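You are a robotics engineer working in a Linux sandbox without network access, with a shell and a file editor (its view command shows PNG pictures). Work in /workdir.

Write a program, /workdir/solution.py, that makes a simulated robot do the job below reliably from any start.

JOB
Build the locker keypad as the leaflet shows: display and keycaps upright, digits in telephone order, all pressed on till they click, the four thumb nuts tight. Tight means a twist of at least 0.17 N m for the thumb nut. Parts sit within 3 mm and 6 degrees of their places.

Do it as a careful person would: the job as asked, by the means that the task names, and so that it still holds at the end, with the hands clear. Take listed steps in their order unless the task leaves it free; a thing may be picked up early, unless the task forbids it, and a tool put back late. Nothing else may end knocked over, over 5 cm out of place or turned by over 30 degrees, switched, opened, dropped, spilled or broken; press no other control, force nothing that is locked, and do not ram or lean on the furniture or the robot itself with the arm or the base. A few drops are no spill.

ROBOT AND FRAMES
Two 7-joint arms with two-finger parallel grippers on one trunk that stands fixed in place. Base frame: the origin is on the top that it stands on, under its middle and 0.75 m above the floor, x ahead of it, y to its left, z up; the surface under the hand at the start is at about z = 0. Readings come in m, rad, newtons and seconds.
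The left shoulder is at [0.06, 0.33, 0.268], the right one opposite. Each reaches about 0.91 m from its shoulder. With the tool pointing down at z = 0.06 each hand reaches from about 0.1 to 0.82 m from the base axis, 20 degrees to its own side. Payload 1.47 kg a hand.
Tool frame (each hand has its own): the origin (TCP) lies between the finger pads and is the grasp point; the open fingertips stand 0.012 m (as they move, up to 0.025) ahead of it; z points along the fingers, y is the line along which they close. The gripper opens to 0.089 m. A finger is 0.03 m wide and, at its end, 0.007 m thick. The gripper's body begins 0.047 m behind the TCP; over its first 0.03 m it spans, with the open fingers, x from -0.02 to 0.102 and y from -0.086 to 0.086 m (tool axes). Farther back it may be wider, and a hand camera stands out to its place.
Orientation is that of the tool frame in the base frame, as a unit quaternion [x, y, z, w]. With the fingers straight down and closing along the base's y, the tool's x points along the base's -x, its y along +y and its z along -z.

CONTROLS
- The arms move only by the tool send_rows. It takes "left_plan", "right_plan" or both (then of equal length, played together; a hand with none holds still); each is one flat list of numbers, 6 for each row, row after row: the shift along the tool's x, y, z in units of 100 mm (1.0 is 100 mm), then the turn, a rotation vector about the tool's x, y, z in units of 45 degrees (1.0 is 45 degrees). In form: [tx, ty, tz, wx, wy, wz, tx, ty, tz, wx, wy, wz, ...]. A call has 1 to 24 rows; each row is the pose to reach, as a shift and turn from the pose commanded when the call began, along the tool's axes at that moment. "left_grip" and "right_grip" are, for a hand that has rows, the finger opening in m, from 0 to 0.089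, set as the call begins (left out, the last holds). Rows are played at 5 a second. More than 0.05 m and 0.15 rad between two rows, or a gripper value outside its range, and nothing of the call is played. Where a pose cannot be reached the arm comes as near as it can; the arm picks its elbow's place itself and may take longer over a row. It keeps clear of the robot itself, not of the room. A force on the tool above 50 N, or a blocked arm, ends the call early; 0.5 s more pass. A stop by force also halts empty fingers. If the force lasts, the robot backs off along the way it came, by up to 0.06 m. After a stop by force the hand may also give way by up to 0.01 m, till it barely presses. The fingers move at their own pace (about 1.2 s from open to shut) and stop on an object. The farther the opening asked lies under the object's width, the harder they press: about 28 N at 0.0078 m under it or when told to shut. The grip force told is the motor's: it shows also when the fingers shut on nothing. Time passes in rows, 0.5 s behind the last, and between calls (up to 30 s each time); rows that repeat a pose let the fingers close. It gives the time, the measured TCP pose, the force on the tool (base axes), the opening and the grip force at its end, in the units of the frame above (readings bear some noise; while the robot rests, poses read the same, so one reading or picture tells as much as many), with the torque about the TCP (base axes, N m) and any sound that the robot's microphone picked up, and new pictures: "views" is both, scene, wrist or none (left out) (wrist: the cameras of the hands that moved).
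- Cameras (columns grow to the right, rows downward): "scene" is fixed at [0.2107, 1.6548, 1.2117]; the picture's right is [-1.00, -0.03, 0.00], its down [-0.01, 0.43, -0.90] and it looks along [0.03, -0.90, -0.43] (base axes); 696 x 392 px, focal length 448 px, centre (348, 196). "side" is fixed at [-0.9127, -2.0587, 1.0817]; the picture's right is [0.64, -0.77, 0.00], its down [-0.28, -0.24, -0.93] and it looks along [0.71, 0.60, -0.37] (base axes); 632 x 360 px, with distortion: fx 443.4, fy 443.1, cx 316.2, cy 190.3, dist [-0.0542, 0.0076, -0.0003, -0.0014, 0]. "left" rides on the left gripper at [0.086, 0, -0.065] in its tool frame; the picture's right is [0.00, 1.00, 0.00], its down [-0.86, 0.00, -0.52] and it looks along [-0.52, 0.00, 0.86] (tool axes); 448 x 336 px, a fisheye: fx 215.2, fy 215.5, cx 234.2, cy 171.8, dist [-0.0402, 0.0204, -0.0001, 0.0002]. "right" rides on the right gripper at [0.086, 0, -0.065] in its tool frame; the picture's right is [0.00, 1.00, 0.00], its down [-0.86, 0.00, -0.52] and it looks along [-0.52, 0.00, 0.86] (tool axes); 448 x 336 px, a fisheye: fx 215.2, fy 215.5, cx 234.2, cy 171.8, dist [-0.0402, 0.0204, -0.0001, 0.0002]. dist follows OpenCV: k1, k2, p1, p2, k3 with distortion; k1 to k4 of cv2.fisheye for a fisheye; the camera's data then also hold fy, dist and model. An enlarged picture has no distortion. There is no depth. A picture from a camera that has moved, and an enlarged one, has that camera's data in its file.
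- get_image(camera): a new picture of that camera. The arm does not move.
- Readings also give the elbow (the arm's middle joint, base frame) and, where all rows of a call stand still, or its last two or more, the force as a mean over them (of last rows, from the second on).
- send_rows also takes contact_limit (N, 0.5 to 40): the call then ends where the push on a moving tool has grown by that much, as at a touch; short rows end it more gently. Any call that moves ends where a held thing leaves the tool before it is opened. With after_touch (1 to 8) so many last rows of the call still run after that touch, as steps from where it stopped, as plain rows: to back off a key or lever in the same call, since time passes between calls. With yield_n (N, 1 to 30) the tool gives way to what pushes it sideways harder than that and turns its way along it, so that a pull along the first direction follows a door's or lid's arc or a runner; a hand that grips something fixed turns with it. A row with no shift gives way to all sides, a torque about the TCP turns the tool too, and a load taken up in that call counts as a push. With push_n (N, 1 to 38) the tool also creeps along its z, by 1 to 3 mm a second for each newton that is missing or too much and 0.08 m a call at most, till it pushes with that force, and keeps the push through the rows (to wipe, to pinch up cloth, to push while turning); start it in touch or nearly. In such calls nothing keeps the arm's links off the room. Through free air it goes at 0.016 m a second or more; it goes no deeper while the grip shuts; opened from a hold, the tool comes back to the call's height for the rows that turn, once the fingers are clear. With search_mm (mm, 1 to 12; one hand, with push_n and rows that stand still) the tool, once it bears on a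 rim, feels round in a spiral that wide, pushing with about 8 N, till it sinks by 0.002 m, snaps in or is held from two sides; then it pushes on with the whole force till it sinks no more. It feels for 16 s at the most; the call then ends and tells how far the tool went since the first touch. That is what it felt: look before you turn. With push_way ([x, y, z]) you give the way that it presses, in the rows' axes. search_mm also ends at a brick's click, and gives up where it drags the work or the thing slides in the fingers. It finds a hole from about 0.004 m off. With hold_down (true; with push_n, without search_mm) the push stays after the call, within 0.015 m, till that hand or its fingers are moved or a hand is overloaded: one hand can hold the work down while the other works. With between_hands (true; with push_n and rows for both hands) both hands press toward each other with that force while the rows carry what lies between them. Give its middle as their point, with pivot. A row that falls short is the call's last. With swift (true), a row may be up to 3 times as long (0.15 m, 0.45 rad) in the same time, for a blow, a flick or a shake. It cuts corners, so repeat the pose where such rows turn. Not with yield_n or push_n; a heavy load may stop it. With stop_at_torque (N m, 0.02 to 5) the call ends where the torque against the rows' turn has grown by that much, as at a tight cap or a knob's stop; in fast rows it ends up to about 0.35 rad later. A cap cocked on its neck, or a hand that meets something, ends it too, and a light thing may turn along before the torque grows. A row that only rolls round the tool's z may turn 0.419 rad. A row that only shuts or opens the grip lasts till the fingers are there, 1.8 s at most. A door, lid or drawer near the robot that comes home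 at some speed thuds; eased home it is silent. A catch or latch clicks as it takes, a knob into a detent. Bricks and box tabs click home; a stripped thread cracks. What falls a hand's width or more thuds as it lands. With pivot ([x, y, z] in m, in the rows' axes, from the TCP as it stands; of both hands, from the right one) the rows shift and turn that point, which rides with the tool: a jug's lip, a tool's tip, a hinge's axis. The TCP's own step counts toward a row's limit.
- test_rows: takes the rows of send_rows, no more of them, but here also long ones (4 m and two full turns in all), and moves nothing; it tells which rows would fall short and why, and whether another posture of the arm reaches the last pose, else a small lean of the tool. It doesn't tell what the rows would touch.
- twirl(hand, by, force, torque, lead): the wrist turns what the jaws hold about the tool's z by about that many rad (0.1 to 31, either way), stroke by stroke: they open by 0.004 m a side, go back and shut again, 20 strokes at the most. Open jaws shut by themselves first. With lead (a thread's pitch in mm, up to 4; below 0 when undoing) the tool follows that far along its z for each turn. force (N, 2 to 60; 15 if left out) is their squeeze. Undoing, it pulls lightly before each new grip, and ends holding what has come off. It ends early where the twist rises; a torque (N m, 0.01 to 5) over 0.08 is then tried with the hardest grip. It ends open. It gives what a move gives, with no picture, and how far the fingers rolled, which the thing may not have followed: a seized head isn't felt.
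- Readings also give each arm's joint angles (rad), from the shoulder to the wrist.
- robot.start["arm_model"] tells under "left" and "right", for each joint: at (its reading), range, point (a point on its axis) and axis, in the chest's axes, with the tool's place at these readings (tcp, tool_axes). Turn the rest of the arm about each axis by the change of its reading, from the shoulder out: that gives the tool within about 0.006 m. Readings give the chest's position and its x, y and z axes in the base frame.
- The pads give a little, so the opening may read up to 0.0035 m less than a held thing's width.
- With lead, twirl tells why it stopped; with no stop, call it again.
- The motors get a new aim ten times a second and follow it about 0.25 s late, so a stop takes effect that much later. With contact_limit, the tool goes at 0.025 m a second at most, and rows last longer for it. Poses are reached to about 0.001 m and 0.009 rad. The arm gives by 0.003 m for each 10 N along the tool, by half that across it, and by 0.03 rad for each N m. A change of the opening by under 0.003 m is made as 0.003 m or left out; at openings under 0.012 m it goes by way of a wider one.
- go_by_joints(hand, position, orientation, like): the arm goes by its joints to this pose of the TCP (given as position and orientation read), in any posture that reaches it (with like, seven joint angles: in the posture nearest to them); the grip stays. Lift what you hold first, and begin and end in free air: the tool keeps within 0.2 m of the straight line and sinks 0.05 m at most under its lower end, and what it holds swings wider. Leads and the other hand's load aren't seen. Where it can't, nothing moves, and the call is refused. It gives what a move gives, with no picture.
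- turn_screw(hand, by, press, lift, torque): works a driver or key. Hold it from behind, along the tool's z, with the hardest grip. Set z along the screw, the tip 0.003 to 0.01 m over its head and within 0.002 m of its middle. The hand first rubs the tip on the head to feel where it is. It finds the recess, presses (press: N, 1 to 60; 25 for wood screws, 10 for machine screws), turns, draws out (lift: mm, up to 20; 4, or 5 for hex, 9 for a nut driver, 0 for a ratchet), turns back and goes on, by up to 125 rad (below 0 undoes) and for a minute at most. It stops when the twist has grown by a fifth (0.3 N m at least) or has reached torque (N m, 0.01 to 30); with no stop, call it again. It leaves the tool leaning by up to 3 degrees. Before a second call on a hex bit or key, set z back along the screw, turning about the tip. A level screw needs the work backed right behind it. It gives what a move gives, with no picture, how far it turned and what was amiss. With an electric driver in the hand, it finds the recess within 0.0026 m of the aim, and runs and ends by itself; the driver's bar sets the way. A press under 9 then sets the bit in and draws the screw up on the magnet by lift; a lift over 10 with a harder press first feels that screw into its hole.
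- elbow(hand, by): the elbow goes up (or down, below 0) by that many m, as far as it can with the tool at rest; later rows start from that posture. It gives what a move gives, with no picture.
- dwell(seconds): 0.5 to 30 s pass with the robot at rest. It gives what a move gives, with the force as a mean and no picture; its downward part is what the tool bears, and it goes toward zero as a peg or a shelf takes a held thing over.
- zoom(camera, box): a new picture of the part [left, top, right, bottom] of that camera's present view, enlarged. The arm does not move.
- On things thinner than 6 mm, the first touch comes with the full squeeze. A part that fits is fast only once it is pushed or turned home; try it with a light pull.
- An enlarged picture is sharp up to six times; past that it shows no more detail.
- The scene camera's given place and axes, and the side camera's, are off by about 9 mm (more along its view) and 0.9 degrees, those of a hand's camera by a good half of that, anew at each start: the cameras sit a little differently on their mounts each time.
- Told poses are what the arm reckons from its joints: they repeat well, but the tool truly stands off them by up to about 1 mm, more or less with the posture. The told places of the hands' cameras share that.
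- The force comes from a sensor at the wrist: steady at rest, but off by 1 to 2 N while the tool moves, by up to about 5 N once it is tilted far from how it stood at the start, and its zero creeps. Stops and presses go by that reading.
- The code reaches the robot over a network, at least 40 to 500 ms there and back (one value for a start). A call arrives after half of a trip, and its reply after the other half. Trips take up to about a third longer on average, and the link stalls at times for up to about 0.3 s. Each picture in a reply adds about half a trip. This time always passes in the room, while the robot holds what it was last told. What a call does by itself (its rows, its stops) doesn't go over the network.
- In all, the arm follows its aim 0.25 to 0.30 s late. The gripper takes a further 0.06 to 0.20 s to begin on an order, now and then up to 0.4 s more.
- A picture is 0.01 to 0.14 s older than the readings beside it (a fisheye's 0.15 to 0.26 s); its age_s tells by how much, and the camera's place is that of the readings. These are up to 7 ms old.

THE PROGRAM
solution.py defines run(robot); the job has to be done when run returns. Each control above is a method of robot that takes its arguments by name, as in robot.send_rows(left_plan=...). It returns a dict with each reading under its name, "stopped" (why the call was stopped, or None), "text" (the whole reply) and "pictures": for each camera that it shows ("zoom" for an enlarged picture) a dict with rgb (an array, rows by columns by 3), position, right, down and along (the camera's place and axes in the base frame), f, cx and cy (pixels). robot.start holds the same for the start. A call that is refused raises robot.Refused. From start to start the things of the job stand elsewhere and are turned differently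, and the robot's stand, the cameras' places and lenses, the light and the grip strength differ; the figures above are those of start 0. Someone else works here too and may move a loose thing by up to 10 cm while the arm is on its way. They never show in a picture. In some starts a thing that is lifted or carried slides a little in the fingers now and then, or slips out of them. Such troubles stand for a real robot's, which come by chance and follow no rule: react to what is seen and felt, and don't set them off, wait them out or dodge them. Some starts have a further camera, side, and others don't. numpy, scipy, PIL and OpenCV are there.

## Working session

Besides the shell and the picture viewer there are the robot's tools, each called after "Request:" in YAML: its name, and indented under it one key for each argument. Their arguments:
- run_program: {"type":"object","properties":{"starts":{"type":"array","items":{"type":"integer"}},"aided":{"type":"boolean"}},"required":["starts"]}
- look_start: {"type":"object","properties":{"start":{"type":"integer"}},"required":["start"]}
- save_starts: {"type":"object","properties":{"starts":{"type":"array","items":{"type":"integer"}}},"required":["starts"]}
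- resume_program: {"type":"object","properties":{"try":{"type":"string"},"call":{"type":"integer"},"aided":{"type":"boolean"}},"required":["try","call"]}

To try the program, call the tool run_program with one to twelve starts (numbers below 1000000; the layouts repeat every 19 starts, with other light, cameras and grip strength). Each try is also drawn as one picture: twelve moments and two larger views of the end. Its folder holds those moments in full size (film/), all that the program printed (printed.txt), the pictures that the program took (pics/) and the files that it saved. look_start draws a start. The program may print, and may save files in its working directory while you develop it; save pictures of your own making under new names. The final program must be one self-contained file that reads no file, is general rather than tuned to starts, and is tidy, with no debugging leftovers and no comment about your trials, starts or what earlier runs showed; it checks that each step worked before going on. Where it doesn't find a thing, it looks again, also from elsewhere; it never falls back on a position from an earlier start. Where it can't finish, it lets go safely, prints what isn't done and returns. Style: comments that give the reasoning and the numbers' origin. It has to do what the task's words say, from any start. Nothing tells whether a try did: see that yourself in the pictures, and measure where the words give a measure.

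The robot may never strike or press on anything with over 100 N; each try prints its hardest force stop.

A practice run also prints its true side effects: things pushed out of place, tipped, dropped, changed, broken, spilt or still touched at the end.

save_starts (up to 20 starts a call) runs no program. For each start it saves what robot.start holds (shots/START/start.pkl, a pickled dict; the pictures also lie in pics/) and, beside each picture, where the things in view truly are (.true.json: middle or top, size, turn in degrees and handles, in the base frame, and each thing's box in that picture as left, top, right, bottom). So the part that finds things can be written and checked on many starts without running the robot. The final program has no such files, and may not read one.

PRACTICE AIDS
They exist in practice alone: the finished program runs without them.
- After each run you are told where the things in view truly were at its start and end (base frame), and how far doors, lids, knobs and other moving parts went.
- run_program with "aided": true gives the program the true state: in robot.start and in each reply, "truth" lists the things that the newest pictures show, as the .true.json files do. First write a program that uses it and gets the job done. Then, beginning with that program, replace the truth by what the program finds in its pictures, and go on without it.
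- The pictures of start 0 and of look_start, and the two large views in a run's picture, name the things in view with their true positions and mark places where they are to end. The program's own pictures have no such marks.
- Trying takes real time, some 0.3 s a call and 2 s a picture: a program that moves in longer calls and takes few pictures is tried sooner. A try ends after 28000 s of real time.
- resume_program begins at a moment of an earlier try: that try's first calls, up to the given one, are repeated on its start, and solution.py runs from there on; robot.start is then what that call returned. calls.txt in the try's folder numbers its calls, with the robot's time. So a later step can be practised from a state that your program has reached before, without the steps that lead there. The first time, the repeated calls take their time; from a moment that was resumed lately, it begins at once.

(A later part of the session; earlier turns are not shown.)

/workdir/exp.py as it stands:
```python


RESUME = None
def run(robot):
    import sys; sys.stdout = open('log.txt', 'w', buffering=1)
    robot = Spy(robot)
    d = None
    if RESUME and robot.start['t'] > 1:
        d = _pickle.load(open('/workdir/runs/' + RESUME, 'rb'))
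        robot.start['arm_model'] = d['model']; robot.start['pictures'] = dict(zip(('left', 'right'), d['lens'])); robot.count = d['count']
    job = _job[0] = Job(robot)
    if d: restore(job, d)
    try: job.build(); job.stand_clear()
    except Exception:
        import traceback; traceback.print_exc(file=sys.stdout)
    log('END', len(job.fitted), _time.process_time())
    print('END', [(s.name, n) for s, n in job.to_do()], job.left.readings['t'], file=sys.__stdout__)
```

```bash
cd /workdir && wc -l src/*.py exp.py && cat src/a_base.py src/b_parts.py
```

```text
   148 src/a_base.py
   177 src/b_parts.py
   191 src/c_vision.py
   126 src/c_wprints.py
   202 src/d_arm.py
   168 src/d_map.py
   319 src/e_bench.py
   273 src/f_handling.py
   276 src/g_job.py
    16 src/x_data.py
    64 src/x_dbg.py
    17 exp.py
  1977 total
import collections
import contextlib
import functools
import itertools

import cv2
import numpy as np
from scipy import ndimage
from scipy.optimize import least_squares
from scipy.spatial.transform import Rotation

MM = 1e-3
DEG = np.pi / 180
X, Y, Z = np.eye(3)


class Trouble(Exception):
    """A step has failed in a way that calls for a new look and a new attempt."""


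class NoWay(Trouble):
    """An arm has no free way to its aim."""


# ---------------------------------------------------------------- geometry

def unit(v):
    return v / np.maximum(np.linalg.norm(v, axis=-1, keepdims=True), 1e-12)


def turn(rotvec):
    return Rotation.from_rotvec(np.asarray(rotvec, float)).as_matrix()


def rotvec(matrix):
    return Rotation.from_matrix(matrix).as_rotvec()


def wrap(angle):
    return (angle + np.pi) % (2 * np.pi) - np.pi


def swing(a, b):
    """The shortest turn that takes the unit vector a to b, as a rotation vector."""
    axis = np.cross(a, b)
    return unit(axis) * np.arctan2(np.linalg.norm(axis), a @ b)


class Pose:
    """A place p and an orientation R; a @ b chains two poses."""

    def __init__(self, p=(0, 0, 0), R=np.eye(3)):
        self.p, self.R = np.array(p, float), np.array(R, float)

    def __matmul__(self, other):
        return Pose(self.apply(other.p), self.R @ other.R)

    def apply(self, points):
        return np.asarray(points, float) @ self.R.T + self.p

    def inverse(self):
        return Pose(-self.R.T @ self.p, self.R.T)

    def shifted(self, by):
        return Pose(self.p + by, self.R)

    @property
    def yaw(self):
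        return np.arctan2(self.R[1, 0] - self.R[0, 1], self.R[0, 0] + self.R[1, 1])

    @property
    def tilt(self):
        return np.arccos(np.clip(self.R[2, 2], -1, 1))


def flat(x, y, z, yaw=0.0):
    return Pose((x, y, z), turn(yaw * Z))


def gap(a, b):
    """Distance and angle between two poses."""
    return np.linalg.norm(a.p - b.p), np.linalg.norm(rotvec(a.R.T @ b.R))


FINGERS_DOWN = np.diag([-1.0, 1.0, -1.0])


def down(yaw, lean=0.0):
    """Tool orientation with the fingers down. At yaw 0 the camera is on the -x side;
    a positive lean turns about the closing line and lowers the camera."""
    return turn(yaw * Z) @ turn(-lean * Y) @ FINGERS_DOWN


def lean_and_yaw(R):
    """Splits a tool orientation into a turn off the vertical and a yaw as in down()."""
    lean = swing(-Z, R[:, 2])
    return lean, Pose(R=turn(-lean) @ R @ FINGERS_DOWN).yaw


class Box:
    """A solid block, given by two opposite corners in the frame of a pose."""

    def __init__(self, low, high, pose=Pose()):
        self.low, self.high, self.pose = np.minimum(low, high), np.maximum(low, high), pose

    def moved(self, pose):
        return Box(self.low, self.high, pose @ self.pose)

    def corners(self):
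        return self.pose.apply(list(itertools.product(*zip(self.low, self.high))))

    def bounds(self):
        return self.corners.min(0), self.corners.max(0)

    def distance(self, points):
        """How far the points are from the block; negative inside."""
        q = (points - self.pose.p) @ self.pose.R
        d = np.maximum(self.low - q, q - self.high)
        return np.linalg.norm(np.maximum(d, 0), axis=-1) + np.minimum(d.max(-1), 0)

    def hides(self, points, eye, shrink):
        """Which points the block covers as seen from the eye (slab test)."""
        q = (points - self.pose.p) @ self.pose.R
        d = (eye - points) @ self.pose.R
        d = np.where(abs(d) < 1e-9, 1e-9, d)
        a, b = (self.low + shrink - q) / d, (self.high - shrink - q) / d
        enter, leave = np.minimum(a, b).max(-1), np.maximum(a, b).min(-1)
        return (leave > np.maximum(enter, 0)) & (enter < 1)

    def skin(self, step):
        """Points on the block's surface, no more than step apart."""
        axes = [np.linspace(a, b, int(np.ceil((b - a) / step)) + 1) for a, b in zip(self.low, self.high)]
        q = np.stack(np.meshgrid(*axes), -1).reshape(-1, 3)
        return self.pose.apply(q[(np.isclose(q, self.low) | np.isclose(q, self.high)).any(1)])


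def block(x, y, z):
    """A Box from three ranges in mm."""
    low, high = np.array([x, y, z], float).T * MM
    return Box(low, high)


def disc(radius, z):
    """Four blocks that together are nearly round (mm)."""
    return [block(radius * np.array([-0.92, 0.92]), radius * np.array([-0.39, 0.39]), z).moved(flat(0, 0, 0, k * np.pi / 4))
            for k in range(4)]


# ---------------------------------------------------------------- the parts
# Sizes are in mm, as measured on the parts with the hand cameras. Each part's x points to
# the top of the keypad, its y to the left and its z out of its face.

def line(a, b, count, margin=0.15):
    """Points along an edge, each with the edge's direction."""
    a, b = np.array(a, float) * MM, np.array(b, float) * MM
    along = np.linspace(margin, 1 - margin, count)[:, None]
    return np.c_[a + along * (b - a), np.tile(unit(b - a), (count, 1))]


def outline(corners, z, step, margin=0.15):
    ends = zip(corners, corners[1:] + corners[:1])
    return np.vstack([line((*a, z), (*b, z), max(2, round(np.hypot(*np.subtract(a, b)) / step)), margin)
                      for a, b in ends])


def rectangle(x, y, z, half_x, half_y, step, margin=0.15):
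    return outline([(x + half_x, y - half_y), (x + half_x, y + half_y),
                    (x - half_x, y + half_y), (x - half_x, y - half_y)], z, step, margin)


def circle(x, y, z, radius, count):
    a = np.arange(count) * 2 * np.pi / count
    return np.c_[np.c_[x + radius * np.cos(a), y + radius * np.sin(a), np.full(count, z)] * MM,
                 -np.sin(a), np.cos(a), np.zeros(count)]


class Shape:
    """What the camera should see of a part: sharp edges, thin bright lines, and the blocks
    that hide them and that the hand has to keep clear of."""

    def __init__(self, name, edges, solids, lines=()):
        self.name, self.solids = name, solids
        self.points = np.vstack([*edges, *lines])
        self.thin = np.arange(len(self.points)) >= sum(map(len, edges))

    def placed(self, pose):
        return [solid.moved(pose) for solid in self.solids]

    def depth(self, R):
        """How far the part reaches down below its origin when turned like this."""
        return -min((solid.corners @ R[2]).min() for solid in self.solids)

    def seen_from(self, eye):
        """Edge points and directions in the part's frame, and which are thin lines."""
        shown = ~hidden(self.points[:, :3], eye, self.solids)
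        return self.points[shown], self.thin[shown]

    def edges_from(self, eyes):
        """Edge points, their directions and their weights for each of many eyes."""
        edges = self.seen_from(eyes[0])[0].astype(np.float32)
        return edges[:, :3], edges[:, 3:], 1.0


class SmallShape(Shape):
    """A convex part, whose edges each lie between two faces. An edge is an outline where one
    face is turned to the eye and the other away; between two seen faces it is only a crease.
    Each row of edges: point, direction, the faces' normals, rounding, weight as a crease."""

    def __init__(self, name, edges, solids):
        self.name, self.solids, self.table = name, solids, np.vstack(edges)
        self.points, self.first, self.second, self.rounding, self.crease = np.split(self.table, [6, 9, 12, 13], 1)

    def facing(self, eyes):
        a, b = (eyes @ normal.T - (self.points[:, :3] * normal).sum(1) for normal in (self.first, self.second))
        return a, b, (a * b < 0) + (np.minimum(a, b) > 0) * self.crease[:, 0]

    def seen_from(self, eye):
        a, b, weights = self.facing(eye)
        # On a rounded edge the outline runs where the line of sight grazes it.
        normal = unit(np.where((a * b < 0)[:, None], abs(b)[:, None] * self.first + abs(a)[:, None] * self.second,
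                               self.first + self.second))
        edges = np.c_[self.points[:, :3] + self.rounding * (normal - self.first - self.second), self.points[:, 3:]]
        return edges[weights > 0.5], np.zeros((weights > 0.5).sum(), bool)

    def edges_from(self, eyes):
        points = self.points[:, :3] - 0.35 * self.rounding * (self.first + self.second)
        weights = self.facing(eyes)[2]
        used = np.argsort(-weights)[:, :(weights > 0).sum(1).max()]
        return np.float32(points)[used], np.float32(self.points)[used, 3:], np.float32(np.take_along_axis(weights, used, 1))


def between(edges, first, second, rounding=0.0, crease=1.0):
    return np.hstack([edges, *(np.broadcast_to(v, (len(edges), 3)) for v in (first, second)),
                      np.tile([rounding * MM, crease], (len(edges), 1))])


def rounded_box(half, rounding, step, crease):
    edges = []
    for k, a, b in itertools.product(range(3), (1, -1), (1, -1)):
        along, first, second = np.roll(np.eye(3), -k, 0) * [[1], [a], [b]]
        middle = (first + second) * half
        edges.append(between(line(middle - along * half, middle + along * half, round(2 * half[k] / step)),
                             first, second, rounding, crease))
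    return edges


def rim(z, radius, count, face, slope=0.0):
    """A round edge between a flat face and a wall that leans toward it by a slope."""
    edges = circle(0, 0, z, radius, count)
    return between(edges, face, unit(unit(edges[:, :3] * [1, 1, 0]) + slope * face))


def hidden(points, eye, solids, shrink=0.4 * MM):
    covered = np.zeros(points.shape[:-1], bool)
    for solid in solids:
        covered |= solid.hides(points, eye, shrink)
    return covered


KEY_ORDER = "123456789C0K"  # K is the green OK key
KEY_PLACES = [(40 - 44 * row, 44 - 44 * column) for row in range(4) for column in range(3)]
STUD_PLACES = [(137, 66), (137, -66), (-137, 66), (-137, -66)]

# The housing's origin is the middle of its underside.
HOUSING = Shape(
    "housing",
    [rectangle(0, 0, 26, 149.7, 84.7, 8, 0.03), rectangle(0, 0, 26, 124, 72, 8, 0.03),
     outline([(22.5, -7.1), (22.5, 7.1), (45, 7.1), (45, 20.3), (67.8, 0), (45, -20.3), (45, -7.1)], 6.3, 2.5),
     *[rectangle(x, 0, 11.7, 4.8, 59.6, 12) for x in (-90, 0, 90)]],
    [block((-150, 150), (72 * s, 85 * s), (0, 26)) for s in (1, -1)]
    + [block((124 * s, 150 * s), (-85, 85), (0, 26)) for s in (1, -1)]
    + [block((-150, 150), (-85, 85), (0, 6)), block((150, 166), (-9, 9), (4, 22))]
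    + [block((x - 3, x + 3), (y - 3, y + 3), (26, 41)) for x, y in STUD_PLACES])

# The board's origin is the middle of its upper face.
BOARD = Shape(
    "circuit board",
    [rectangle(0, 0, 0, 120, 68, 7, 0.03), rectangle(102, 0, 7, 3.9, 20, 5),
     *[rectangle(x, y, 23.7, 2.9, 2.9, 3, 0.33) for x, y in KEY_PLACES],
     *[rectangle(x, y, 10, 7.75, 7.75, 7, 0.3) for x, y in KEY_PLACES]],
    [block((-120, 120), (-68, 68), (-2, 0)), block((98, 106), (-20, 20), (0, 7))]
    + [block((x - 8, x + 8), (y - 8, y + 8), (0, 10)) for x, y in KEY_PLACES]
    + [block((x - 3, x + 3), (y - 3, y + 3), (10, 24)) for x, y in KEY_PLACES],
    [rectangle(94.1, 0, 0, 21.1, 45.9, 8), *[rectangle(x, y, 0, 10.4, 10.4, 7, 0.25) for x, y in KEY_PLACES]])

# The plate's origin is the middle of its upper face; a flange stands on each long side.
PLATE = Shape(
    "front plate",
    [rectangle(0, 0, 0, 149.8, 84.7, 8, 0.03), rectangle(94, 0, 0, 22.7, 47.6, 6),
     *[rectangle(x, y, 0, 9.1, 9.1, 6, 0.25) for x, y in KEY_PLACES],
     *[circle(x, y, 0, 3.3, 8) for x, y in STUD_PLACES]],
    [block((-150, 150), (-85, 85), (-2.5, 0))] + [block((-85, 85), (82.5 * s, 85 * s), (0, 27.5)) for s in (1, -1)])

# The origins of cap and display are their middles. A cap has a square socket underneath.
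CAP = SmallShape("keycap", rounded_box(np.array([14, 14, 8]), 1.5, 3.5, 0.4), [block((-14, 14), (-14, 14), (-8, 8))])
DISPLAY = SmallShape(
    "display", [*rounded_box(np.array([20, 45, 9]), 1.0, 7, 0.1), between(rectangle(0, 0, 9, 14.7, 39.85, 5, 0.1), Z, Z)],
    [block((-20, 20), (-45, 45), (-9, 9))])

# A nut's origin is the middle of its knurled disc, which stands on a boss.
NUT = SmallShape(
    "thumb nut",
    [rim(5, 12.2, 24, Z), rim(-5, 12.2, 24, -Z), rim(-10, 6.5, 12, -Z, 1.2),
     between(circle(0, 0, 5, 2.5, 10), Z, Z), between(circle(0, 0, -10, 2.5, 10), -Z, -Z),
     *[between(line(turn(a * Z) @ (12.3, 0, -5), turn(a * Z) @ (12.3, 0, 5), 3, 0.25),
               turn((a - 0.2) * Z) @ X, turn((a + 0.2) * Z) @ X, crease=0) for a in np.arange(16) * np.pi / 8]],
    disc(12.4, (-5, 5)) + [block((-5, 5), (-5, 5), (-10, 0))])

# The mat's origin is the middle of its near upper edge.
MAT = Shape(
    "mat",
    [line((0, -450, z), (0, 450, z), 60, 0.02) for z in (0, -12)]
    + [line((0, y, z), (400, y, z), 25, 0.03) for y in (-450, 450) for z in (0, -12)],
    [block((0, 535), (-450, 450), (-12, 0))])

# What is fixed, in the mat's frame: the table, the battens under the plate, the leaflet (leaning
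# back by 31 degrees), the parcel locker, the window sill and the wall.
FLOORS = [*MAT.solids, block((-250, 545), (-605, 605), (-50, -12))]
BATTENS = [block((43, 56), (157, 311), (0, 8)), block((281, 294), (157, 311), (0, 8))]
ROOM = [block((0, 150), (-213, 213), (0, 330)).moved(Pose((0.329, 0, 0), turn(31.2 * DEG * Y))),
        block((85, 600), (-1500, -635), (-700, 1000)), block((450, 600), (-400, 800), (330, 450)),
        block((545, 700), (-1500, 1500), (-700, 1500))]
MAT_TOP = 0.012
```

```bash
cd /workdir && cat src/c_vision.py
```

```text
# ---------------------------------------------------------------- pictures

# How far a pose may be off its guess (m and rad, along and about x, y, z).
ON_A_SURFACE = np.array([5 * MM, 5 * MM, 0.5 * MM, 0.002, 0.002, 0.05])
ANYHOW = np.array([5 * MM, 5 * MM, 5 * MM, 0.1, 0.1, 0.1])


class View:
    """An enlarged (distortion-free) picture from a hand's camera."""

    def __init__(self, picture, arm):
        self.image = picture["rgb"].astype(np.float32)
        self.f = picture["f"]
        self.centre = np.array([picture["cx"], picture["cy"]]) - 0.5  # told from the pixels' corner
        axes = np.c_[picture["right"], picture["down"], picture["along"]]
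        self.told = Pose(picture["position"], Rotation.from_matrix(axes).as_matrix())
        self.arm = arm
        self.fingers = [solid.moved(arm.pose) for solid in gripper(arm.opening, camera=False)]

    @property
    def camera(self):
        return self.told @ self.arm.mount

    def project(self, points):
        camera = self.camera
        q = (points - camera.p) @ camera.R
        return self.centre + self.f * q[..., :2] / np.maximum(q[..., 2:], 1e-3)

    def inside(self, pixels, margin=3):
        return (pixels.min(-1) > margin) & (pixels.max(-1) < len(self.image) - 1 - margin)

    def sample(self, pixels, image=None):
        pixels = pixels.astype(np.float32)
        return cv2.remap(self.image if image is None else image, pixels[..., 0], pixels[..., 1],
                         cv2.INTER_CUBIC, borderMode=cv2.BORDER_REPLICATE)

    def tints(self):
        """Per pixel its warmth (red over blue), greenness and brightness, all as logarithms,
        so that exposure and colour cast only add a constant."""
        r, g, b = cv2.split(np.log(cv2.GaussianBlur(self.image, (0, 0), 1.0) + 6))
        return cv2.merge([r - b, g - (r + b) / 2, (r + g + b) / 3])

    def nearest_edges(self):
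        """For eight directions of an edge, every pixel's way (columns, rows) to the nearest such edge.
        The brightness has to change by some 5 % a pixel; shadows and grain stay below that."""
        tints = cv2.GaussianBlur(self.tints, (0, 0), 0.8) * np.float32([1.5, 1.5, 1])
        dx, dy = (cv2.Sobel(tints, cv2.CV_32F, *order) / 8 for order in ((1, 0), (0, 1)))
        xx, yy, xy = (dx * dx).sum(2), (dy * dy).sum(2), (dx * dy).sum(2)
        normal = 0.5 * np.arctan2(2 * xy, xx - yy)
        strength = 1000 * np.sqrt(xx + yy)
        edges = cv2.Canny(*[(strength * f(normal)).astype(np.int16) for f in (np.cos, np.sin)], 30, 55, L2gradient=True)
        pixels, ways = np.indices(edges.shape, np.int16)[::-1].transpose(1, 2, 0), []
        for k in range(8):
            layer = (edges > 0) & (abs(np.cos(normal - k * np.pi / 8)) < np.sin(19 * DEG))
            layer[0, 0] = True
            labels = cv2.distanceTransformWithLabels(np.uint8(~layer), cv2.DIST_L2, 5, labelType=cv2.DIST_LABEL_PIXEL)[1]
            ways.append((pixels[layer][labels - 1] - pixels).clip(-127, 127).astype(np.int8))
        return np.array(ways)


def search(shape, guesses, views, slacks, freedom, axes=np.eye(3)):
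    """Draws many guesses at once onto the nearest like edges in the views, within each of the
    shrinking slacks (m) in turn, and drops the worst on the way. freedom (m, rad, along and about
    the axes) limits the steps. Gives the best pose and the share of its edges that were met."""
    places, turns = np.array([g.p for g in guesses]), np.array([g.R for g in guesses])
    stiffness = np.kron(np.eye(2), axes.T) / np.array(freedom)[:, None]
    for slack in np.repeat(slacks, 2):
        matrix, pull, met, expected = stiffness.T @ stiffness, 0, 0, 4
        for view in views:
            camera = view.camera
            points, directions, weights = shape.edges_from(np.einsum("nji,nj->ni", turns, camera.p - places))
            onto = np.float32(turns.transpose(0, 2, 1) @ camera.R)
            arms, d = points @ onto, directions @ onto
            q = arms + np.float32((places - camera.p) @ camera.R)[:, None]
            depth = np.maximum(q[..., 2:], 0.01)
            at = q[..., :2] / depth
            along = unit(d[..., :2] - at * d[..., 2:])
            layer = np.round(np.arctan2(along[..., 1], along[..., 0]) * 8 / np.pi).astype(int) % 8
            pixels = np.round(view.f * at + view.centre).astype(int)
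            weights = weights * view.inside(pixels)
            pixels = pixels.clip(0, len(view.image) - 1)
            way = view.nearest_edges[layer, pixels[..., 1], pixels[..., 0]] * depth / view.f
            normal = along[..., ::-1] * np.float32([-1, 1])
            slope = np.dstack([normal, -(normal * at).sum(2)])
            rows = np.dstack([slope, np.cross(arms, slope)]) @ np.float32(np.kron(np.eye(2), camera.R.T))
            hit = weights / (1 + (way ** 2).sum(2) / (slack + depth[..., 0] / view.f) ** 2) ** 2
            weighted = (rows * hit[..., None]).transpose(0, 2, 1) / slack ** 2
            matrix, pull = matrix + weighted @ rows, pull + weighted @ (way * normal).sum(2, keepdims=True)
            met, expected = met + hit.sum(1), expected + weights.sum(1)
        step = np.linalg.solve(matrix, pull)[..., 0]
        best = np.argsort(-met / expected)[:max(8, int(0.6 * len(places)))]
        places, turns = (places + step[:, :3])[best], (turn(step[:, 3:]) @ turns)[best]
    return Pose(places[0], turns[0]), (met / expected).max()


def find_edges(view, points, directions, thin, reach):
    """Looks across each expected edge for the real one, up to reach pixels away.
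    Gives the found pixels, the edges' normals and their contrast (0 where none was found)."""
    at = view.project(points)
    along = unit(view.project(points + 0.1 * MM * directions) - at)
    normal = np.c_[-along[:, 1], along[:, 0]]
    steps = np.arange(-reach - 2, reach + 2.01, 0.25)
    across = at[:, None] + steps[:, None] * normal[:, None]
    profile = sum(view.sample(across + side * along[:, None]) for side in (-1.2, 0, 1.2)) / 3
    # Grey levels per pixel: the colour's slope for an edge, the brightness's bend for a line.
    response = 4 * np.linalg.norm(ndimage.gaussian_filter1d(profile, 3, axis=1, order=1), axis=2)
    response[thin] = -32 * ndimage.gaussian_filter1d(profile[thin].mean(2), 3, axis=1, order=2)
    before, here, after = response[:, :-2], response[:, 1:-1], response[:, 2:]
    peaks = (here >= before) & (here > after) & (abs(steps[1:-1]) <= reach) & (here > 2)
    merit = peaks * np.sqrt(abs(here)) * np.exp(-(steps[1:-1] / reach) ** 2)
    best = np.arange(len(at)), merit.argmax(1)
    a, b, c = before[best], here[best], after[best]
    offset = steps[1:-1][best[1]] + np.clip(0.125 * (a - c) / np.minimum(a - 2 * b + c, -1e-6), -0.25, 0.25)
    return at + offset[:, None] * normal, normal, np.where(merit[best] > 0, b, 0)


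def visible_edges(shape, pose, view, blockers):
    """The shape's edge points that this view shows, in the base frame."""
    edges, thin = shape.seen_from(pose.inverse().apply(view.camera.p))
    points, directions = pose.apply(edges[:, :3]), edges[:, 3:] @ pose.R.T
    shown = view.inside(view.project(points)) & ~hidden(points, view.camera.p, [*blockers, *view.fingers])
    # Next to a pad the light fades, and the shade's border would be taken for the edge.
    shown &= np.min([finger.distance(points) for finger in view.fingers], 0) > 3 * MM
    return points[shown], directions[shown], thin[shown]


def fit(shape, pose, views, reaches, freedom, axes=np.eye(3), blockers=(), prior=None, calibrate=None):
    """Moves a pose till the shape's edges lie on those in the views (Gauss-Newton, with
    the edges sought anew within each of the shrinking reaches, in pixels).

    freedom tells how far (m, rad, along and about the axes) the pose may be off the prior.
    The told places of several views disagree by some 0.3 mm, so each gets a shift of its own.
    With an arm to calibrate, its camera's mount is corrected too.
    Gives the pose and the share of the visible edge points that were found on their place.
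    """
    prior, shifts, share = prior or pose, np.zeros((len(views), 3)), 0.0
    spreads = [*freedom, *np.repeat([8 * MM, 0.6 * DEG] if calibrate else [1e-7] * 2, 3), *[0.3 * MM] * shifts.size]
    stiffness = np.kron(np.eye(4 + len(views)), axes.T) / np.array(spreads)[:, None]
    for reach in reaches:
        matches, expected = [], 0
        for k, view in enumerate(views):
            seen = pose.shifted(shifts[k])
            points, directions, thin = visible_edges(shape, seen, view, blockers)
            expected += len(points)
            if len(points):
                pixels, normals, contrast = find_edges(view, points, directions, thin, reach)
                ok = contrast > 0
                matches.append((k, seen.inverse().apply(points[ok]), pixels[ok], normals[ok], contrast[ok]))
        if sum(len(match[1]) for match in matches) < 8:
            return pose, 0.0
        for _ in range(4):
            mount = calibrate.mount if calibrate else Pose()
            rows = [stiffness]
            errors = [stiffness @ np.r_[pose.p - prior.p, rotvec(pose.R @ prior.R.T), mount.p, rotvec(mount.R), shifts.ravel()]]
            on_place = 0
            for k, local, pixels, normals, contrast in matches:
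                view, points = views[k], pose.apply(local) + shifts[k]
                camera = view.camera
                q = (points - camera.p) @ camera.R
                error = ((view.project(points) - pixels) * normals).sum(1)
                own = np.c_[normals, -(normals * q[:, :2]).sum(1) / q[:, 2]] * view.f / q[:, 2:]
                slope = own @ camera.R.T
                # Cauchy weights; faint edges count less, and neighbours share their errors.
                weight = 0.5 * np.sqrt(np.minimum(contrast / 10, 4) / (1 + (error / (0.3 * reach)) ** 2))
                rows.append(np.c_[slope, np.cross(points - pose.p, slope), -own, -np.cross(q, own),
                                  np.kron(np.eye(len(views))[k], slope)] * weight[:, None])
                errors.append(error * weight)
                on_place += (abs(error) < 0.6 + 0.25 * MM * view.f / q[:, 2]).sum()
            step = np.linalg.lstsq(np.vstack(rows), -np.concatenate(errors), rcond=None)[0].reshape(-1, 3)
            pose, shifts = Pose(pose.p + step[0], turn(step[1]) @ pose.R), shifts + step[4:]
            if calibrate:
                calibrate.mount = mount @ Pose(step[2], turn(step[3]))
        share = on_place / max(expected, 20)
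    return pose, share


def scattered(pose, spread, count, axes=np.eye(3)):
    """The pose and guesses round it, spread (m, rad) along and about the axes."""
    steps = np.random.default_rng(0).normal(size=(count, 2, 3)) * np.reshape(spread, (2, 3)) @ axes.T
    return [pose] + [Pose(pose.p + shift, turn(twist) @ pose.R) for shift, twist in steps[1:]]


def locate(shape, pose, views, freedom, axes=np.eye(3), blockers=(), count=24):
    """Finds a shape that is expected about a pose; gives its pose and the share of its edges found."""
    guesses = scattered(pose, 0.6 * freedom, count, axes)
    near = search(shape, guesses, views, (2.5 * MM, 1.2 * MM, 0.6 * MM), freedom, axes)[0]
    return fit(shape, near, views, (4, 2.5, 1.5), freedom, axes, blockers, pose)
```

```bash
cd /workdir && cat src/c_wprints.py src/d_arm.py
```

```text
# ---------------------------------------------------------------- reading the prints
# The outlines of the keys' signs, traced from enlarged pictures: corners in tenths of a mm to the
# right and up from the face's middle. Every sign is underlined.

SIGNS = {
    "1": "22,102 -11,102 -54,74 -54,48 -12,73 -12,-44 -55,-44 -55,-70 61,-70 61,-44 22,-44",
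    "2": "-35,96 -52,80 -61,55 -27,53 -17,74 6,77 19,67 21,48 12,32 -41,-16 -61,-44 -61,-70 58,-70 58,-42 -22,-42 "
         "-11,-27 38,15 53,39 55,64 46,85 25,100 -8,103",
    "3": "-21,102 -48,87 -62,56 -28,54 -21,70 -4,77 17,71 21,47 8,33 -20,30 -20,5 10,3 24,-9 23,-32 8,-44 -19,-41 "
         "-31,-19 -64,-22 -55,-47 -38,-63 -10,-70 27,-67 51,-50 60,-19 49,7 21,19 43,29 54,47 53,71 41,91 15,102",
    "4": "6,102 -67,-9 -67,-34 12,-34 11,-70 44,-70 44,-34 67,-34 67,-9 44,-9 44,102 | 12,69 11,-9 -39,-9",
    "5": "-52,103 -57,7 -26,7 -9,17 12,16 25,1 25,-25 11,-43 -16,-42 -30,-22 -63,-25 -52,-52 -26,-68 13,-70 44,-56 "
         "60,-28 60,6 47,31 24,44 -3,45 -24,35 -21,77 51,77 51,103",
    "6": "-19,101 -46,80 -59,42 -59,-11 -48,-46 -24,-67 12,-71 41,-58 56,-34 58,-1 48,25 25,40 -5,40 -29,24 -22,62 "
         "-5,76 14,74 23,59 55,64 41,91 17,103 | 9,16 22,3 25,-19 20,-36 7,-45 -11,-43 -23,-26 -25,-1 -13,14",
    "7": "58,102 -60,102 -60,75 25,75 -12,16 -30,-29 -36,-70 0,-70 5,-31 20,13 58,77",
    "8": "-27,100 -50,84 -58,57 -50,33 -30,21 -51,9 -61,-13 -58,-40 -43,-60 -13,-70 28,-67 53,-49 61,-19 52,8 28,21 "
         "46,31 56,52 52,79 35,96 8,103 | -11,9 13,8 25,-6 24,-32 14,-45 -10,-47 -25,-35 -26,-5 | -10,79 9,78 20,69 "
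         "21,46 11,33 -11,32 -23,45 -22,69",
    "9": "-19,102 -46,88 -59,63 -59,29 -46,2 -21,-9 7,-6 26,8 20,-26 6,-43 -16,-42 -27,-27 -58,-31 -47,-54 -29,-67 "
         "2,-71 29,-62 48,-39 58,0 56,54 41,87 16,102 | 5,76 18,64 24,41 17,21 -3,14 -20,22 -27,41 -24,63 -12,75",
    "C": "-13,102 -44,91 -66,71 -77,40 -78,2 -69,-31 -49,-55 -17,-69 27,-69 61,-54 82,-23 51,-12 37,-32 16,-43 "
         "-13,-41 -34,-24 -44,9 -39,49 -20,70 10,75 34,67 49,47 80,56 60,86 28,101",
    "0": "-2,103 -32,96 -51,73 -59,35 -57,-17 -44,-52 -19,-69 17,-69 43,-51 56,-14 57,41 47,78 28,97 | 5,76 18,66 "
         "24,35 22,-21 11,-42 -13,-43 -24,-20 -25,46 -16,73",
    "K": "8,58 8,-26 25,-26 26,4 36,12 67,-27 87,-26 48,22 85,57 64,58 26,19 26,58 | -50,60 -77,52 -90,32 -91,4 "
         "-81,-17 -62,-27 -37,-28 -17,-18 -6,2 -6,31 -20,53 | -38,45 -25,32 -23,10 -29,-7 -44,-15 -65,-10 -73,9 "
         "-71,32 -59,45"}
UNDERLINE = [(-7, -8.9), (7.1, -8.9), (7.1, -10.66), (-7, -10.66)]
INK = {key: [np.array([corner.split(",") for corner in loop.split()], float) / 10 for loop in sign.split("|")] + [UNDERLINE]
       for key, sign in SIGNS.items()}
# The display shows a line of text above six dashes.
INK["display"] = [[(x - 4.05, -8.75), (x + 4.05, -8.75), (x + 4.05, -10.4), (x - 4.05, -10.4)] for x in np.arange(-27.4, 28, 10.8)]
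PIXEL = 0.5  # mm of a face to a pixel of its picture


def detail(picture):
    """Leaves out what changes slowly over a face, as glare and shade do."""
    return picture - cv2.GaussianBlur(picture, (0, 0), 3 / PIXEL)


@functools.cache
def drawn(label):
    """A small picture of a print. The digits and dashes are dark on light, C and OK white on colour."""
    half = (36, 13) if label == "display" else (11, 12)
    fine = np.zeros((20 * half[1], 20 * half[0]), np.float32)
    cv2.fillPoly(fine, [np.int32(10 * (np.multiply(loop, [1, -1]) + half)) for loop in INK[label]], 1)
    if label == "display":
        fine[20:120, 45:-45] = 0.4  # the text blurs to a grey band
    picture = cv2.resize(fine, None, fx=0.1 / PIXEL, fy=0.1 / PIXEL, interpolation=cv2.INTER_AREA)
    return detail(picture if label in ("C", "K") else -picture)


@functools.cache
def printed(shape, label):
    """The shape with the edges of its print, which are much sharper than its own rounded ones."""
    top = shape.solids[0].high[2] / MM
    # A chord meets the curve that it stands for at 0.21 of its length from either end.
    edges = [outline([(up, -right) for right, up in loop], top, 2.5, 0.21) for loop in INK[label]]
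    return SmallShape(shape.name, [shape.table, between(np.vstack(edges), Z, Z)], shape.solids)


def likeness(shape, pose, view, labels):
    """How well each print correlates with the part's face in this view, give or take 1.5 mm."""
    rows, columns = np.add(drawn(labels[0]).shape, 6)
    x, y = np.meshgrid(*[(n / 2 - 0.5 - np.arange(n)) * PIXEL * MM for n in (rows, columns)], indexing="ij")
    pixels = view.project(pose.apply(np.dstack([x, y, np.full_like(x, shape.solids[0].high[2])])))
    face = view.sample(pixels, view.tints)[..., 2]
    face = detail(np.pad(face[3:-3, 3:-3], 3, "edge"))
    return np.array([cv2.matchTemplate(face, drawn(label), cv2.TM_CCOEFF_NORMED).max() for label in labels])


def read_print(shape, pose, views):
    """Tries every way round that a cap's or the display's box can be. Gives the pose that has the
    print upright, the print's label and its correlation, which is low if no print is seen."""
    labels = KEY_ORDER if shape is CAP else ["display"]
    best = pose, None, 0.0
    for yaw, over in itertools.product(range(0, 360, 90 if shape is CAP else 180), (0, np.pi)):
        turned = pose @ Pose(R=turn(yaw * DEG * Z) @ turn(over * X))
        # A face counts the less the more it is seen edge on, and not at all within 15 degrees of that.
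        weights = [max(unit(view.camera.p - pose.p) @ turned.R[:, 2] - 0.25, 0) for view in views]
        if any(weights):
            merit = np.average([likeness(shape, turned, view, labels) for view in views], 0, weights)
            if merit.max() > best[2]:
                best = turned, labels[merit.argmax()], merit.max()
    return best


def recognise(shape, pose, views):
    """The exact pose of a cap or the display and its label. Where no print is seen the label
    is None, and the large face that is best seen is taken for the underside."""
    upright, label, correlation = read_print(shape, pose, views)
    log('   read', label, round(correlation, 2), ps(upright))
    if correlation > (0.5 if shape is CAP else 0.25):
        upright, share = locate(printed(shape, label), upright, views, ANYHOW * [0.4, 0.4, 0.4, 2, 2, 0.5])
        again = read_print(shape, upright, views)
        log('   again', again[1], round(again[2], 2), round(share, 2), ps(upright))
        # The right print correlates by 0.85 or more (the display's, only sketched, by 0.6).
        if share > 0.75 and again[1] == label and again[2] > (0.72 if shape is CAP else 0.3):
            return again[:2]
    facing = max((unit(view.camera.p - pose.p) @ pose.R[:, 2] for view in views), key=abs)
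    return pose @ Pose(R=turn(np.pi * X * (facing > 0))), None


def way_up(pose, views):
    """A nut's exact pose. Its disc looks the same from both sides, but the mouth of its dark
    hole lies 5 mm farther out on the side of the boss, which a slanting view shows."""
    def merit(pose, share):
        for view in views:
            facing = unit(view.camera.p - pose.p) @ pose.R[:, 2]
            rings = np.array([circle(0, 0, 5 if facing > 0 else -10, radius, 16)[:, :3] for radius in (1.6, 3.6)])
            hole, face = view.sample(view.project(pose.apply(rings)), view.tints)[..., 2].mean(1)
            share += abs(facing) * (face - hole) / len(views)
        return share

    both = [fit(NUT, pose @ Pose(R=turn(over * X)), views, (3, 2), ANYHOW * 0.3) for over in (0, np.pi)]
    log('   way up', [round(merit(*b), 2) for b in both], [round(b[1], 2) for b in both])
    return max(both, key=lambda found: merit(*found))[0]


def levelled(pose):
    """A nut's tilt is seen only to some 6 degrees, and on a flat top it has none or over 40."""
    upright = np.sign(pose.R[2, 2]) * Z
    return Pose(pose.p, turn(swing(pose.R[:, 2], upright)) @ pose.R) if abs(pose.R[2, 2]) > np.cos(15 * DEG) else pose


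# ---------------------------------------------------------------- the arms

CAMERA = Pose((0.086, 0, -0.065), turn(-np.arctan2(0.5165, 0.8563) * Y) @ turn(90 * DEG * Z))
OUT_OF_REACH = 0.045  # the strain beyond which an arm does not get to a pose


def tip_length(opening):
    """How far the fingertips stand ahead of the TCP; the linkage draws them back as it opens."""
    return np.interp(opening, [0, 0.028, 0.04, 0.06, 0.089], [0.0248, 0.0246, 0.0237, 0.0206, 0.012])


def gripper(opening, camera=True):
    """The hand as blocks in the tool frame: per side the pad, its backing and two steps of
    the linkage; then the body, and the camera with its bracket and counterweight."""
    h, t = opening / 2 / MM, tip_length(opening) / MM
    solids = [block((-24, 34), (-54, 54), (-150, -46))]
    for s in (1, -1):
        solids += [block((-15, 15), (s * h, s * (h + 7)), (t - 52, t)),
                   block((-9, 9), (s * h, s * (h + 14)), (t - 40, t - 9)),
                   block((-14, 14), (s * h, s * (h + 28)), (t - 56, t - 36)),
                   block((-14, 14), (s * h, s * min(h + 52, 86)), (-80, t - 56))]
    if camera:
        solids += [block((72, 110), (-16, 16), (-102, -57)), block((-56, 75), (-19, 19), (-132, -77)),
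                   block((-42, 42), (-52, 52), (-260, -150))]
    return solids


def aimed(target, distance, R, ahead, aside):
    """The tool's pose that has the target this far from the camera, at these angles off the tool's z."""
    return Pose(target - R @ (CAMERA.p + distance * unit(np.array([-np.tan(ahead), np.tan(aside), 1]))), R)


class Arm:
    """One arm with its camera. All moves are given in the base frame and sent relative to
    the measured pose, so that repeating a move corrects what is left of its error."""

    def __init__(self, robot, name, readings):
        self.robot, self.name, self.readings = robot, name, readings
        self.side = 1 if name == "left" else -1
        chest = Pose(readings["chest position"], np.array(readings["chest axes"]).T)
        self.shoulder = chest.apply(robot.start["arm_model"][name]["point"][0])
        self.lens = robot.start["pictures"][name]
        self.mount, self.snaps = Pose(), 0
        self.held, self.hold = None, Pose()  # the part in the fingers and its pose in the tool frame

    def read(self, what):
        return self.readings[f"{self.name}_{what}"]

    @property
    def pose(self):
        return Pose(self.read("position"), Rotation.from_quat(self.read("orientation")).as_matrix())

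    @property
    def opening(self):
        return self.read("opening")

    def call(self, control, **arguments):
        reply = getattr(self.robot, control)(**arguments)
        self.readings.update(reply)
        self.snaps += "snap" in str(reply.get("heard"))
        return reply

    def rows(self, poses):
        """The poses as rows, whose turns count on past half a turn instead of flipping over."""
        back, rows, last = self.pose.inverse(), [], np.zeros(3)
        for pose in poses:
            step = back @ pose
            twist = rotvec(step.R)
            last = min((twist + k * 2 * np.pi * unit(twist) for k in (0, -1, 1)), key=lambda v: np.linalg.norm(v - last))
            rows += [*step.p / 0.1, *last / (45 * DEG)]
        return [float(v) for v in rows]

    def play(self, poses, grip=None, **options):
        if grip is not None:
            options[f"{self.name}_grip"] = float(grip)
        return self.call("send_rows", **{f"{self.name}_plan": self.rows(poses)}, **options)

    def twist(self, pose):
        """The last joint's angle at this pose with the elbow upright, give or take full turns."""
        offset = pose.p - self.shoulder
        return wrap(self.side * (lean_and_yaw(pose.R)[1] - np.arctan2(offset[1], offset[0])) - np.pi)

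    def to_wrist(self, pose):
        """The level way from the column to the wrist, which is 247 mm behind the TCP."""
        return (pose.apply(-0.247 * Z) - self.shoulder) * [1, 1, 0]

    def strain(self, pose):
        """How far (m) the wrist is outside the ring round the column in which the arm moves with ease."""
        out = np.linalg.norm(self.to_wrist(pose))
        return max(0.24 - out, out - 0.66, 0)

    def awkwardness(self, pose):
        """A price, in seconds, for coming near the end of the reach or of the last joint."""
        return 10 * (self.strain(pose) / 0.02) ** 2 + 30 * max(abs(self.twist(pose)) - 2.6, 0)

    def effort(self, pose):
        """About how many seconds it takes to get to a pose, with its awkwardness."""
        spin = abs(self.twist(pose) - self.read("joint angles")[6])
        return max(np.linalg.norm(pose.p - self.pose.p) / 0.2, spin / 0.65) + self.awkwardness(pose)

    def reaches(self, goals):
        """Whether the arm can go through these goals, as the robot itself reckons."""
        poses = self.route(goals, 0.1, 0.4)
        if max(map(self.strain, poses)) > max(OUT_OF_REACH, self.strain(self.pose)):
            return False
        some = [poses[round(k)] for k in np.linspace(0, len(poses) - 1, min(len(poses), 24))]
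        return "short" not in self.robot.test_rows(**{f"{self.name}_plan": self.rows(some)})["text"]

    def route(self, goals, stride=0.04, stride_angle=0.13):
        """Rows through the goals: straight lines for the hand (or what it holds) that bend round the
        arm's own column, with the yaw turning the way that keeps the last joint inside its +-175 degrees."""
        here, poses = self.pose, []
        joint = self.read("joint angles")[6]
        twist = joint + wrap(self.twist(here) - joint)
        pivot = self.hold.p * [1, 1, 0]
        for goal in goals:
            # The elbow can swing to lend the joint some 0.3 rad, which spares a full turn.
            new_twist = twist + wrap(self.twist(goal) - twist)
            if abs(new_twist) > np.pi + 0.3:
                new_twist = wrap(new_twist)
            (lean, yaw), (new_lean, new_yaw) = lean_and_yaw(here.R), lean_and_yaw(goal.R)
            a, b = (here.p - self.shoulder)[:2], (goal.p - self.shoulder)[:2]
            rough = self.side * (new_twist - twist) + np.arctan2(b[1], b[0]) - np.arctan2(a[1], a[0])
            spin = rough + wrap(new_yaw - yaw - rough)
            s = np.linspace(0, 1, 50)
            path = np.linspace(here.apply(pivot), goal.apply(pivot), 50)
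            offsets = (path - self.shoulder)[:, :2]
            least = np.interp(s, [0, 0.3, 0.7, 1], np.minimum(0.26, np.linalg.norm(offsets[[0, 0, -1, -1]], axis=1)))
            path[:, :2] += unit(offsets) * np.maximum(least - np.linalg.norm(offsets, axis=1), 0)[:, None]
            angle = np.hypot(spin, np.linalg.norm(new_lean - lean)) + 0.5 * abs(spin) * np.linalg.norm(new_lean - lean)
            length = 49 * np.linalg.norm(np.diff(path, axis=0), axis=1).max() + angle * np.linalg.norm(pivot)
            count = max(1, int(np.ceil(max(length / stride, angle / stride_angle))))
            for f in np.arange(1, count + 1) / count:
                R = turn(lean + f * (new_lean - lean)) @ down(yaw + f * spin)
                poses.append(Pose([np.interp(f, s, axis) for axis in path.T] - R @ pivot, R))
            here, twist = goal, new_twist
        return poses

    def move(self, *goals, grip=None, stride=0.04):
        """Goes through the goals in free air. The last pose is held for two more rows, as the
        arm lags by 0.3 s and a picture shows what was up to 0.26 s ago."""
        poses = self.route(goals, stride)
        poses += poses[-1:] * 2
        for first in range(0, len(poses), 24):
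            reply = self.play(poses[first:first + 24], grip)
            if reply["stopped"]:
                raise Trouble(f"the {self.name} arm was {reply['stopped']}")
            if gap(self.pose, poses[first:first + 24][-1])[0] > 0.012:
                raise Trouble(f"the {self.name} arm fell short of its aim")

    def feel(self, goal, limit, stride):
        """Goes to the goal, unless it meets something with this force (N) first."""
        poses = self.route([goal], stride)
        for first in range(0, len(poses), 24):
            reply = self.play(poses[first:first + 24], contact_limit=limit)
            if reply["stopped"]:
                break
        return reply

    def settle(self, goal):
        """Goes to the goal as exactly as can be. The motors' aim lies on a grid of 1 mm and half
        a degree, so only corrections by whole steps of it have a sure effect."""
        self.move(goal)
        for _ in range(3):
            here = self.pose
            shift = np.round((goal.p - here.p) / MM * 0.9) * MM
            twist = np.round(rotvec(goal.R @ here.R.T) / (0.5 * DEG) * 0.75) * 0.5 * DEG
            if not shift[:2].any() and not twist.any():
                break
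            self.play([Pose(here.p + shift, turn(twist) @ here.R)])

    def raise_elbow(self):
        """The elbow drifts sideways, where it hampers the arm; this brings it back over the wrist's line."""
        if abs(np.cross(unit(self.to_wrist(self.pose)), self.read("elbow") - self.shoulder)[2]) > 0.12:
            self.call("elbow", hand=self.name, by=0.15)

    def grip(self, opening):
        return self.play([self.pose], grip=opening)

    def release(self, opening):
        self.grip(opening)
        self.held, self.hold = None, Pose()

    def withdraw(self):
        """Draws the open fingers away from a part, halfway between straight up and straight back."""
        away = unit(Z - self.pose.R[:, 2])
        self.play(self.route([self.pose.shifted(0.015 * away), self.pose.shifted(0.055 * away)], 0.01))

    def look(self, target, half):
        """An enlarged picture that spans half (m) to each side of the target."""
        camera = self.pose @ CAMERA @ self.mount
        q = camera.inverse().apply(target)
        off_axis = np.arctan2(np.hypot(*q[:2]), q[2])
        bend = 1 + sum(k * off_axis ** (2 * i + 2) for i, k in enumerate(self.lens["dist"]))
        middle = [self.lens["cx"], self.lens["cy"]] + self.lens["f"] * off_axis * bend * unit(q[:2])
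        size = np.array(self.lens["rgb"].shape[1::-1])
        reach = np.clip(self.lens["f"] * np.arctan2(half, np.linalg.norm(q)), 24, size[1] / 2)
        middle = np.clip(middle, reach, size - reach)
        reply = self.robot.zoom(camera=self.name, box=[round(v) for v in np.r_[middle - reach, middle + reach]])
        return View(reply["pictures"]["zoom"], self)
```

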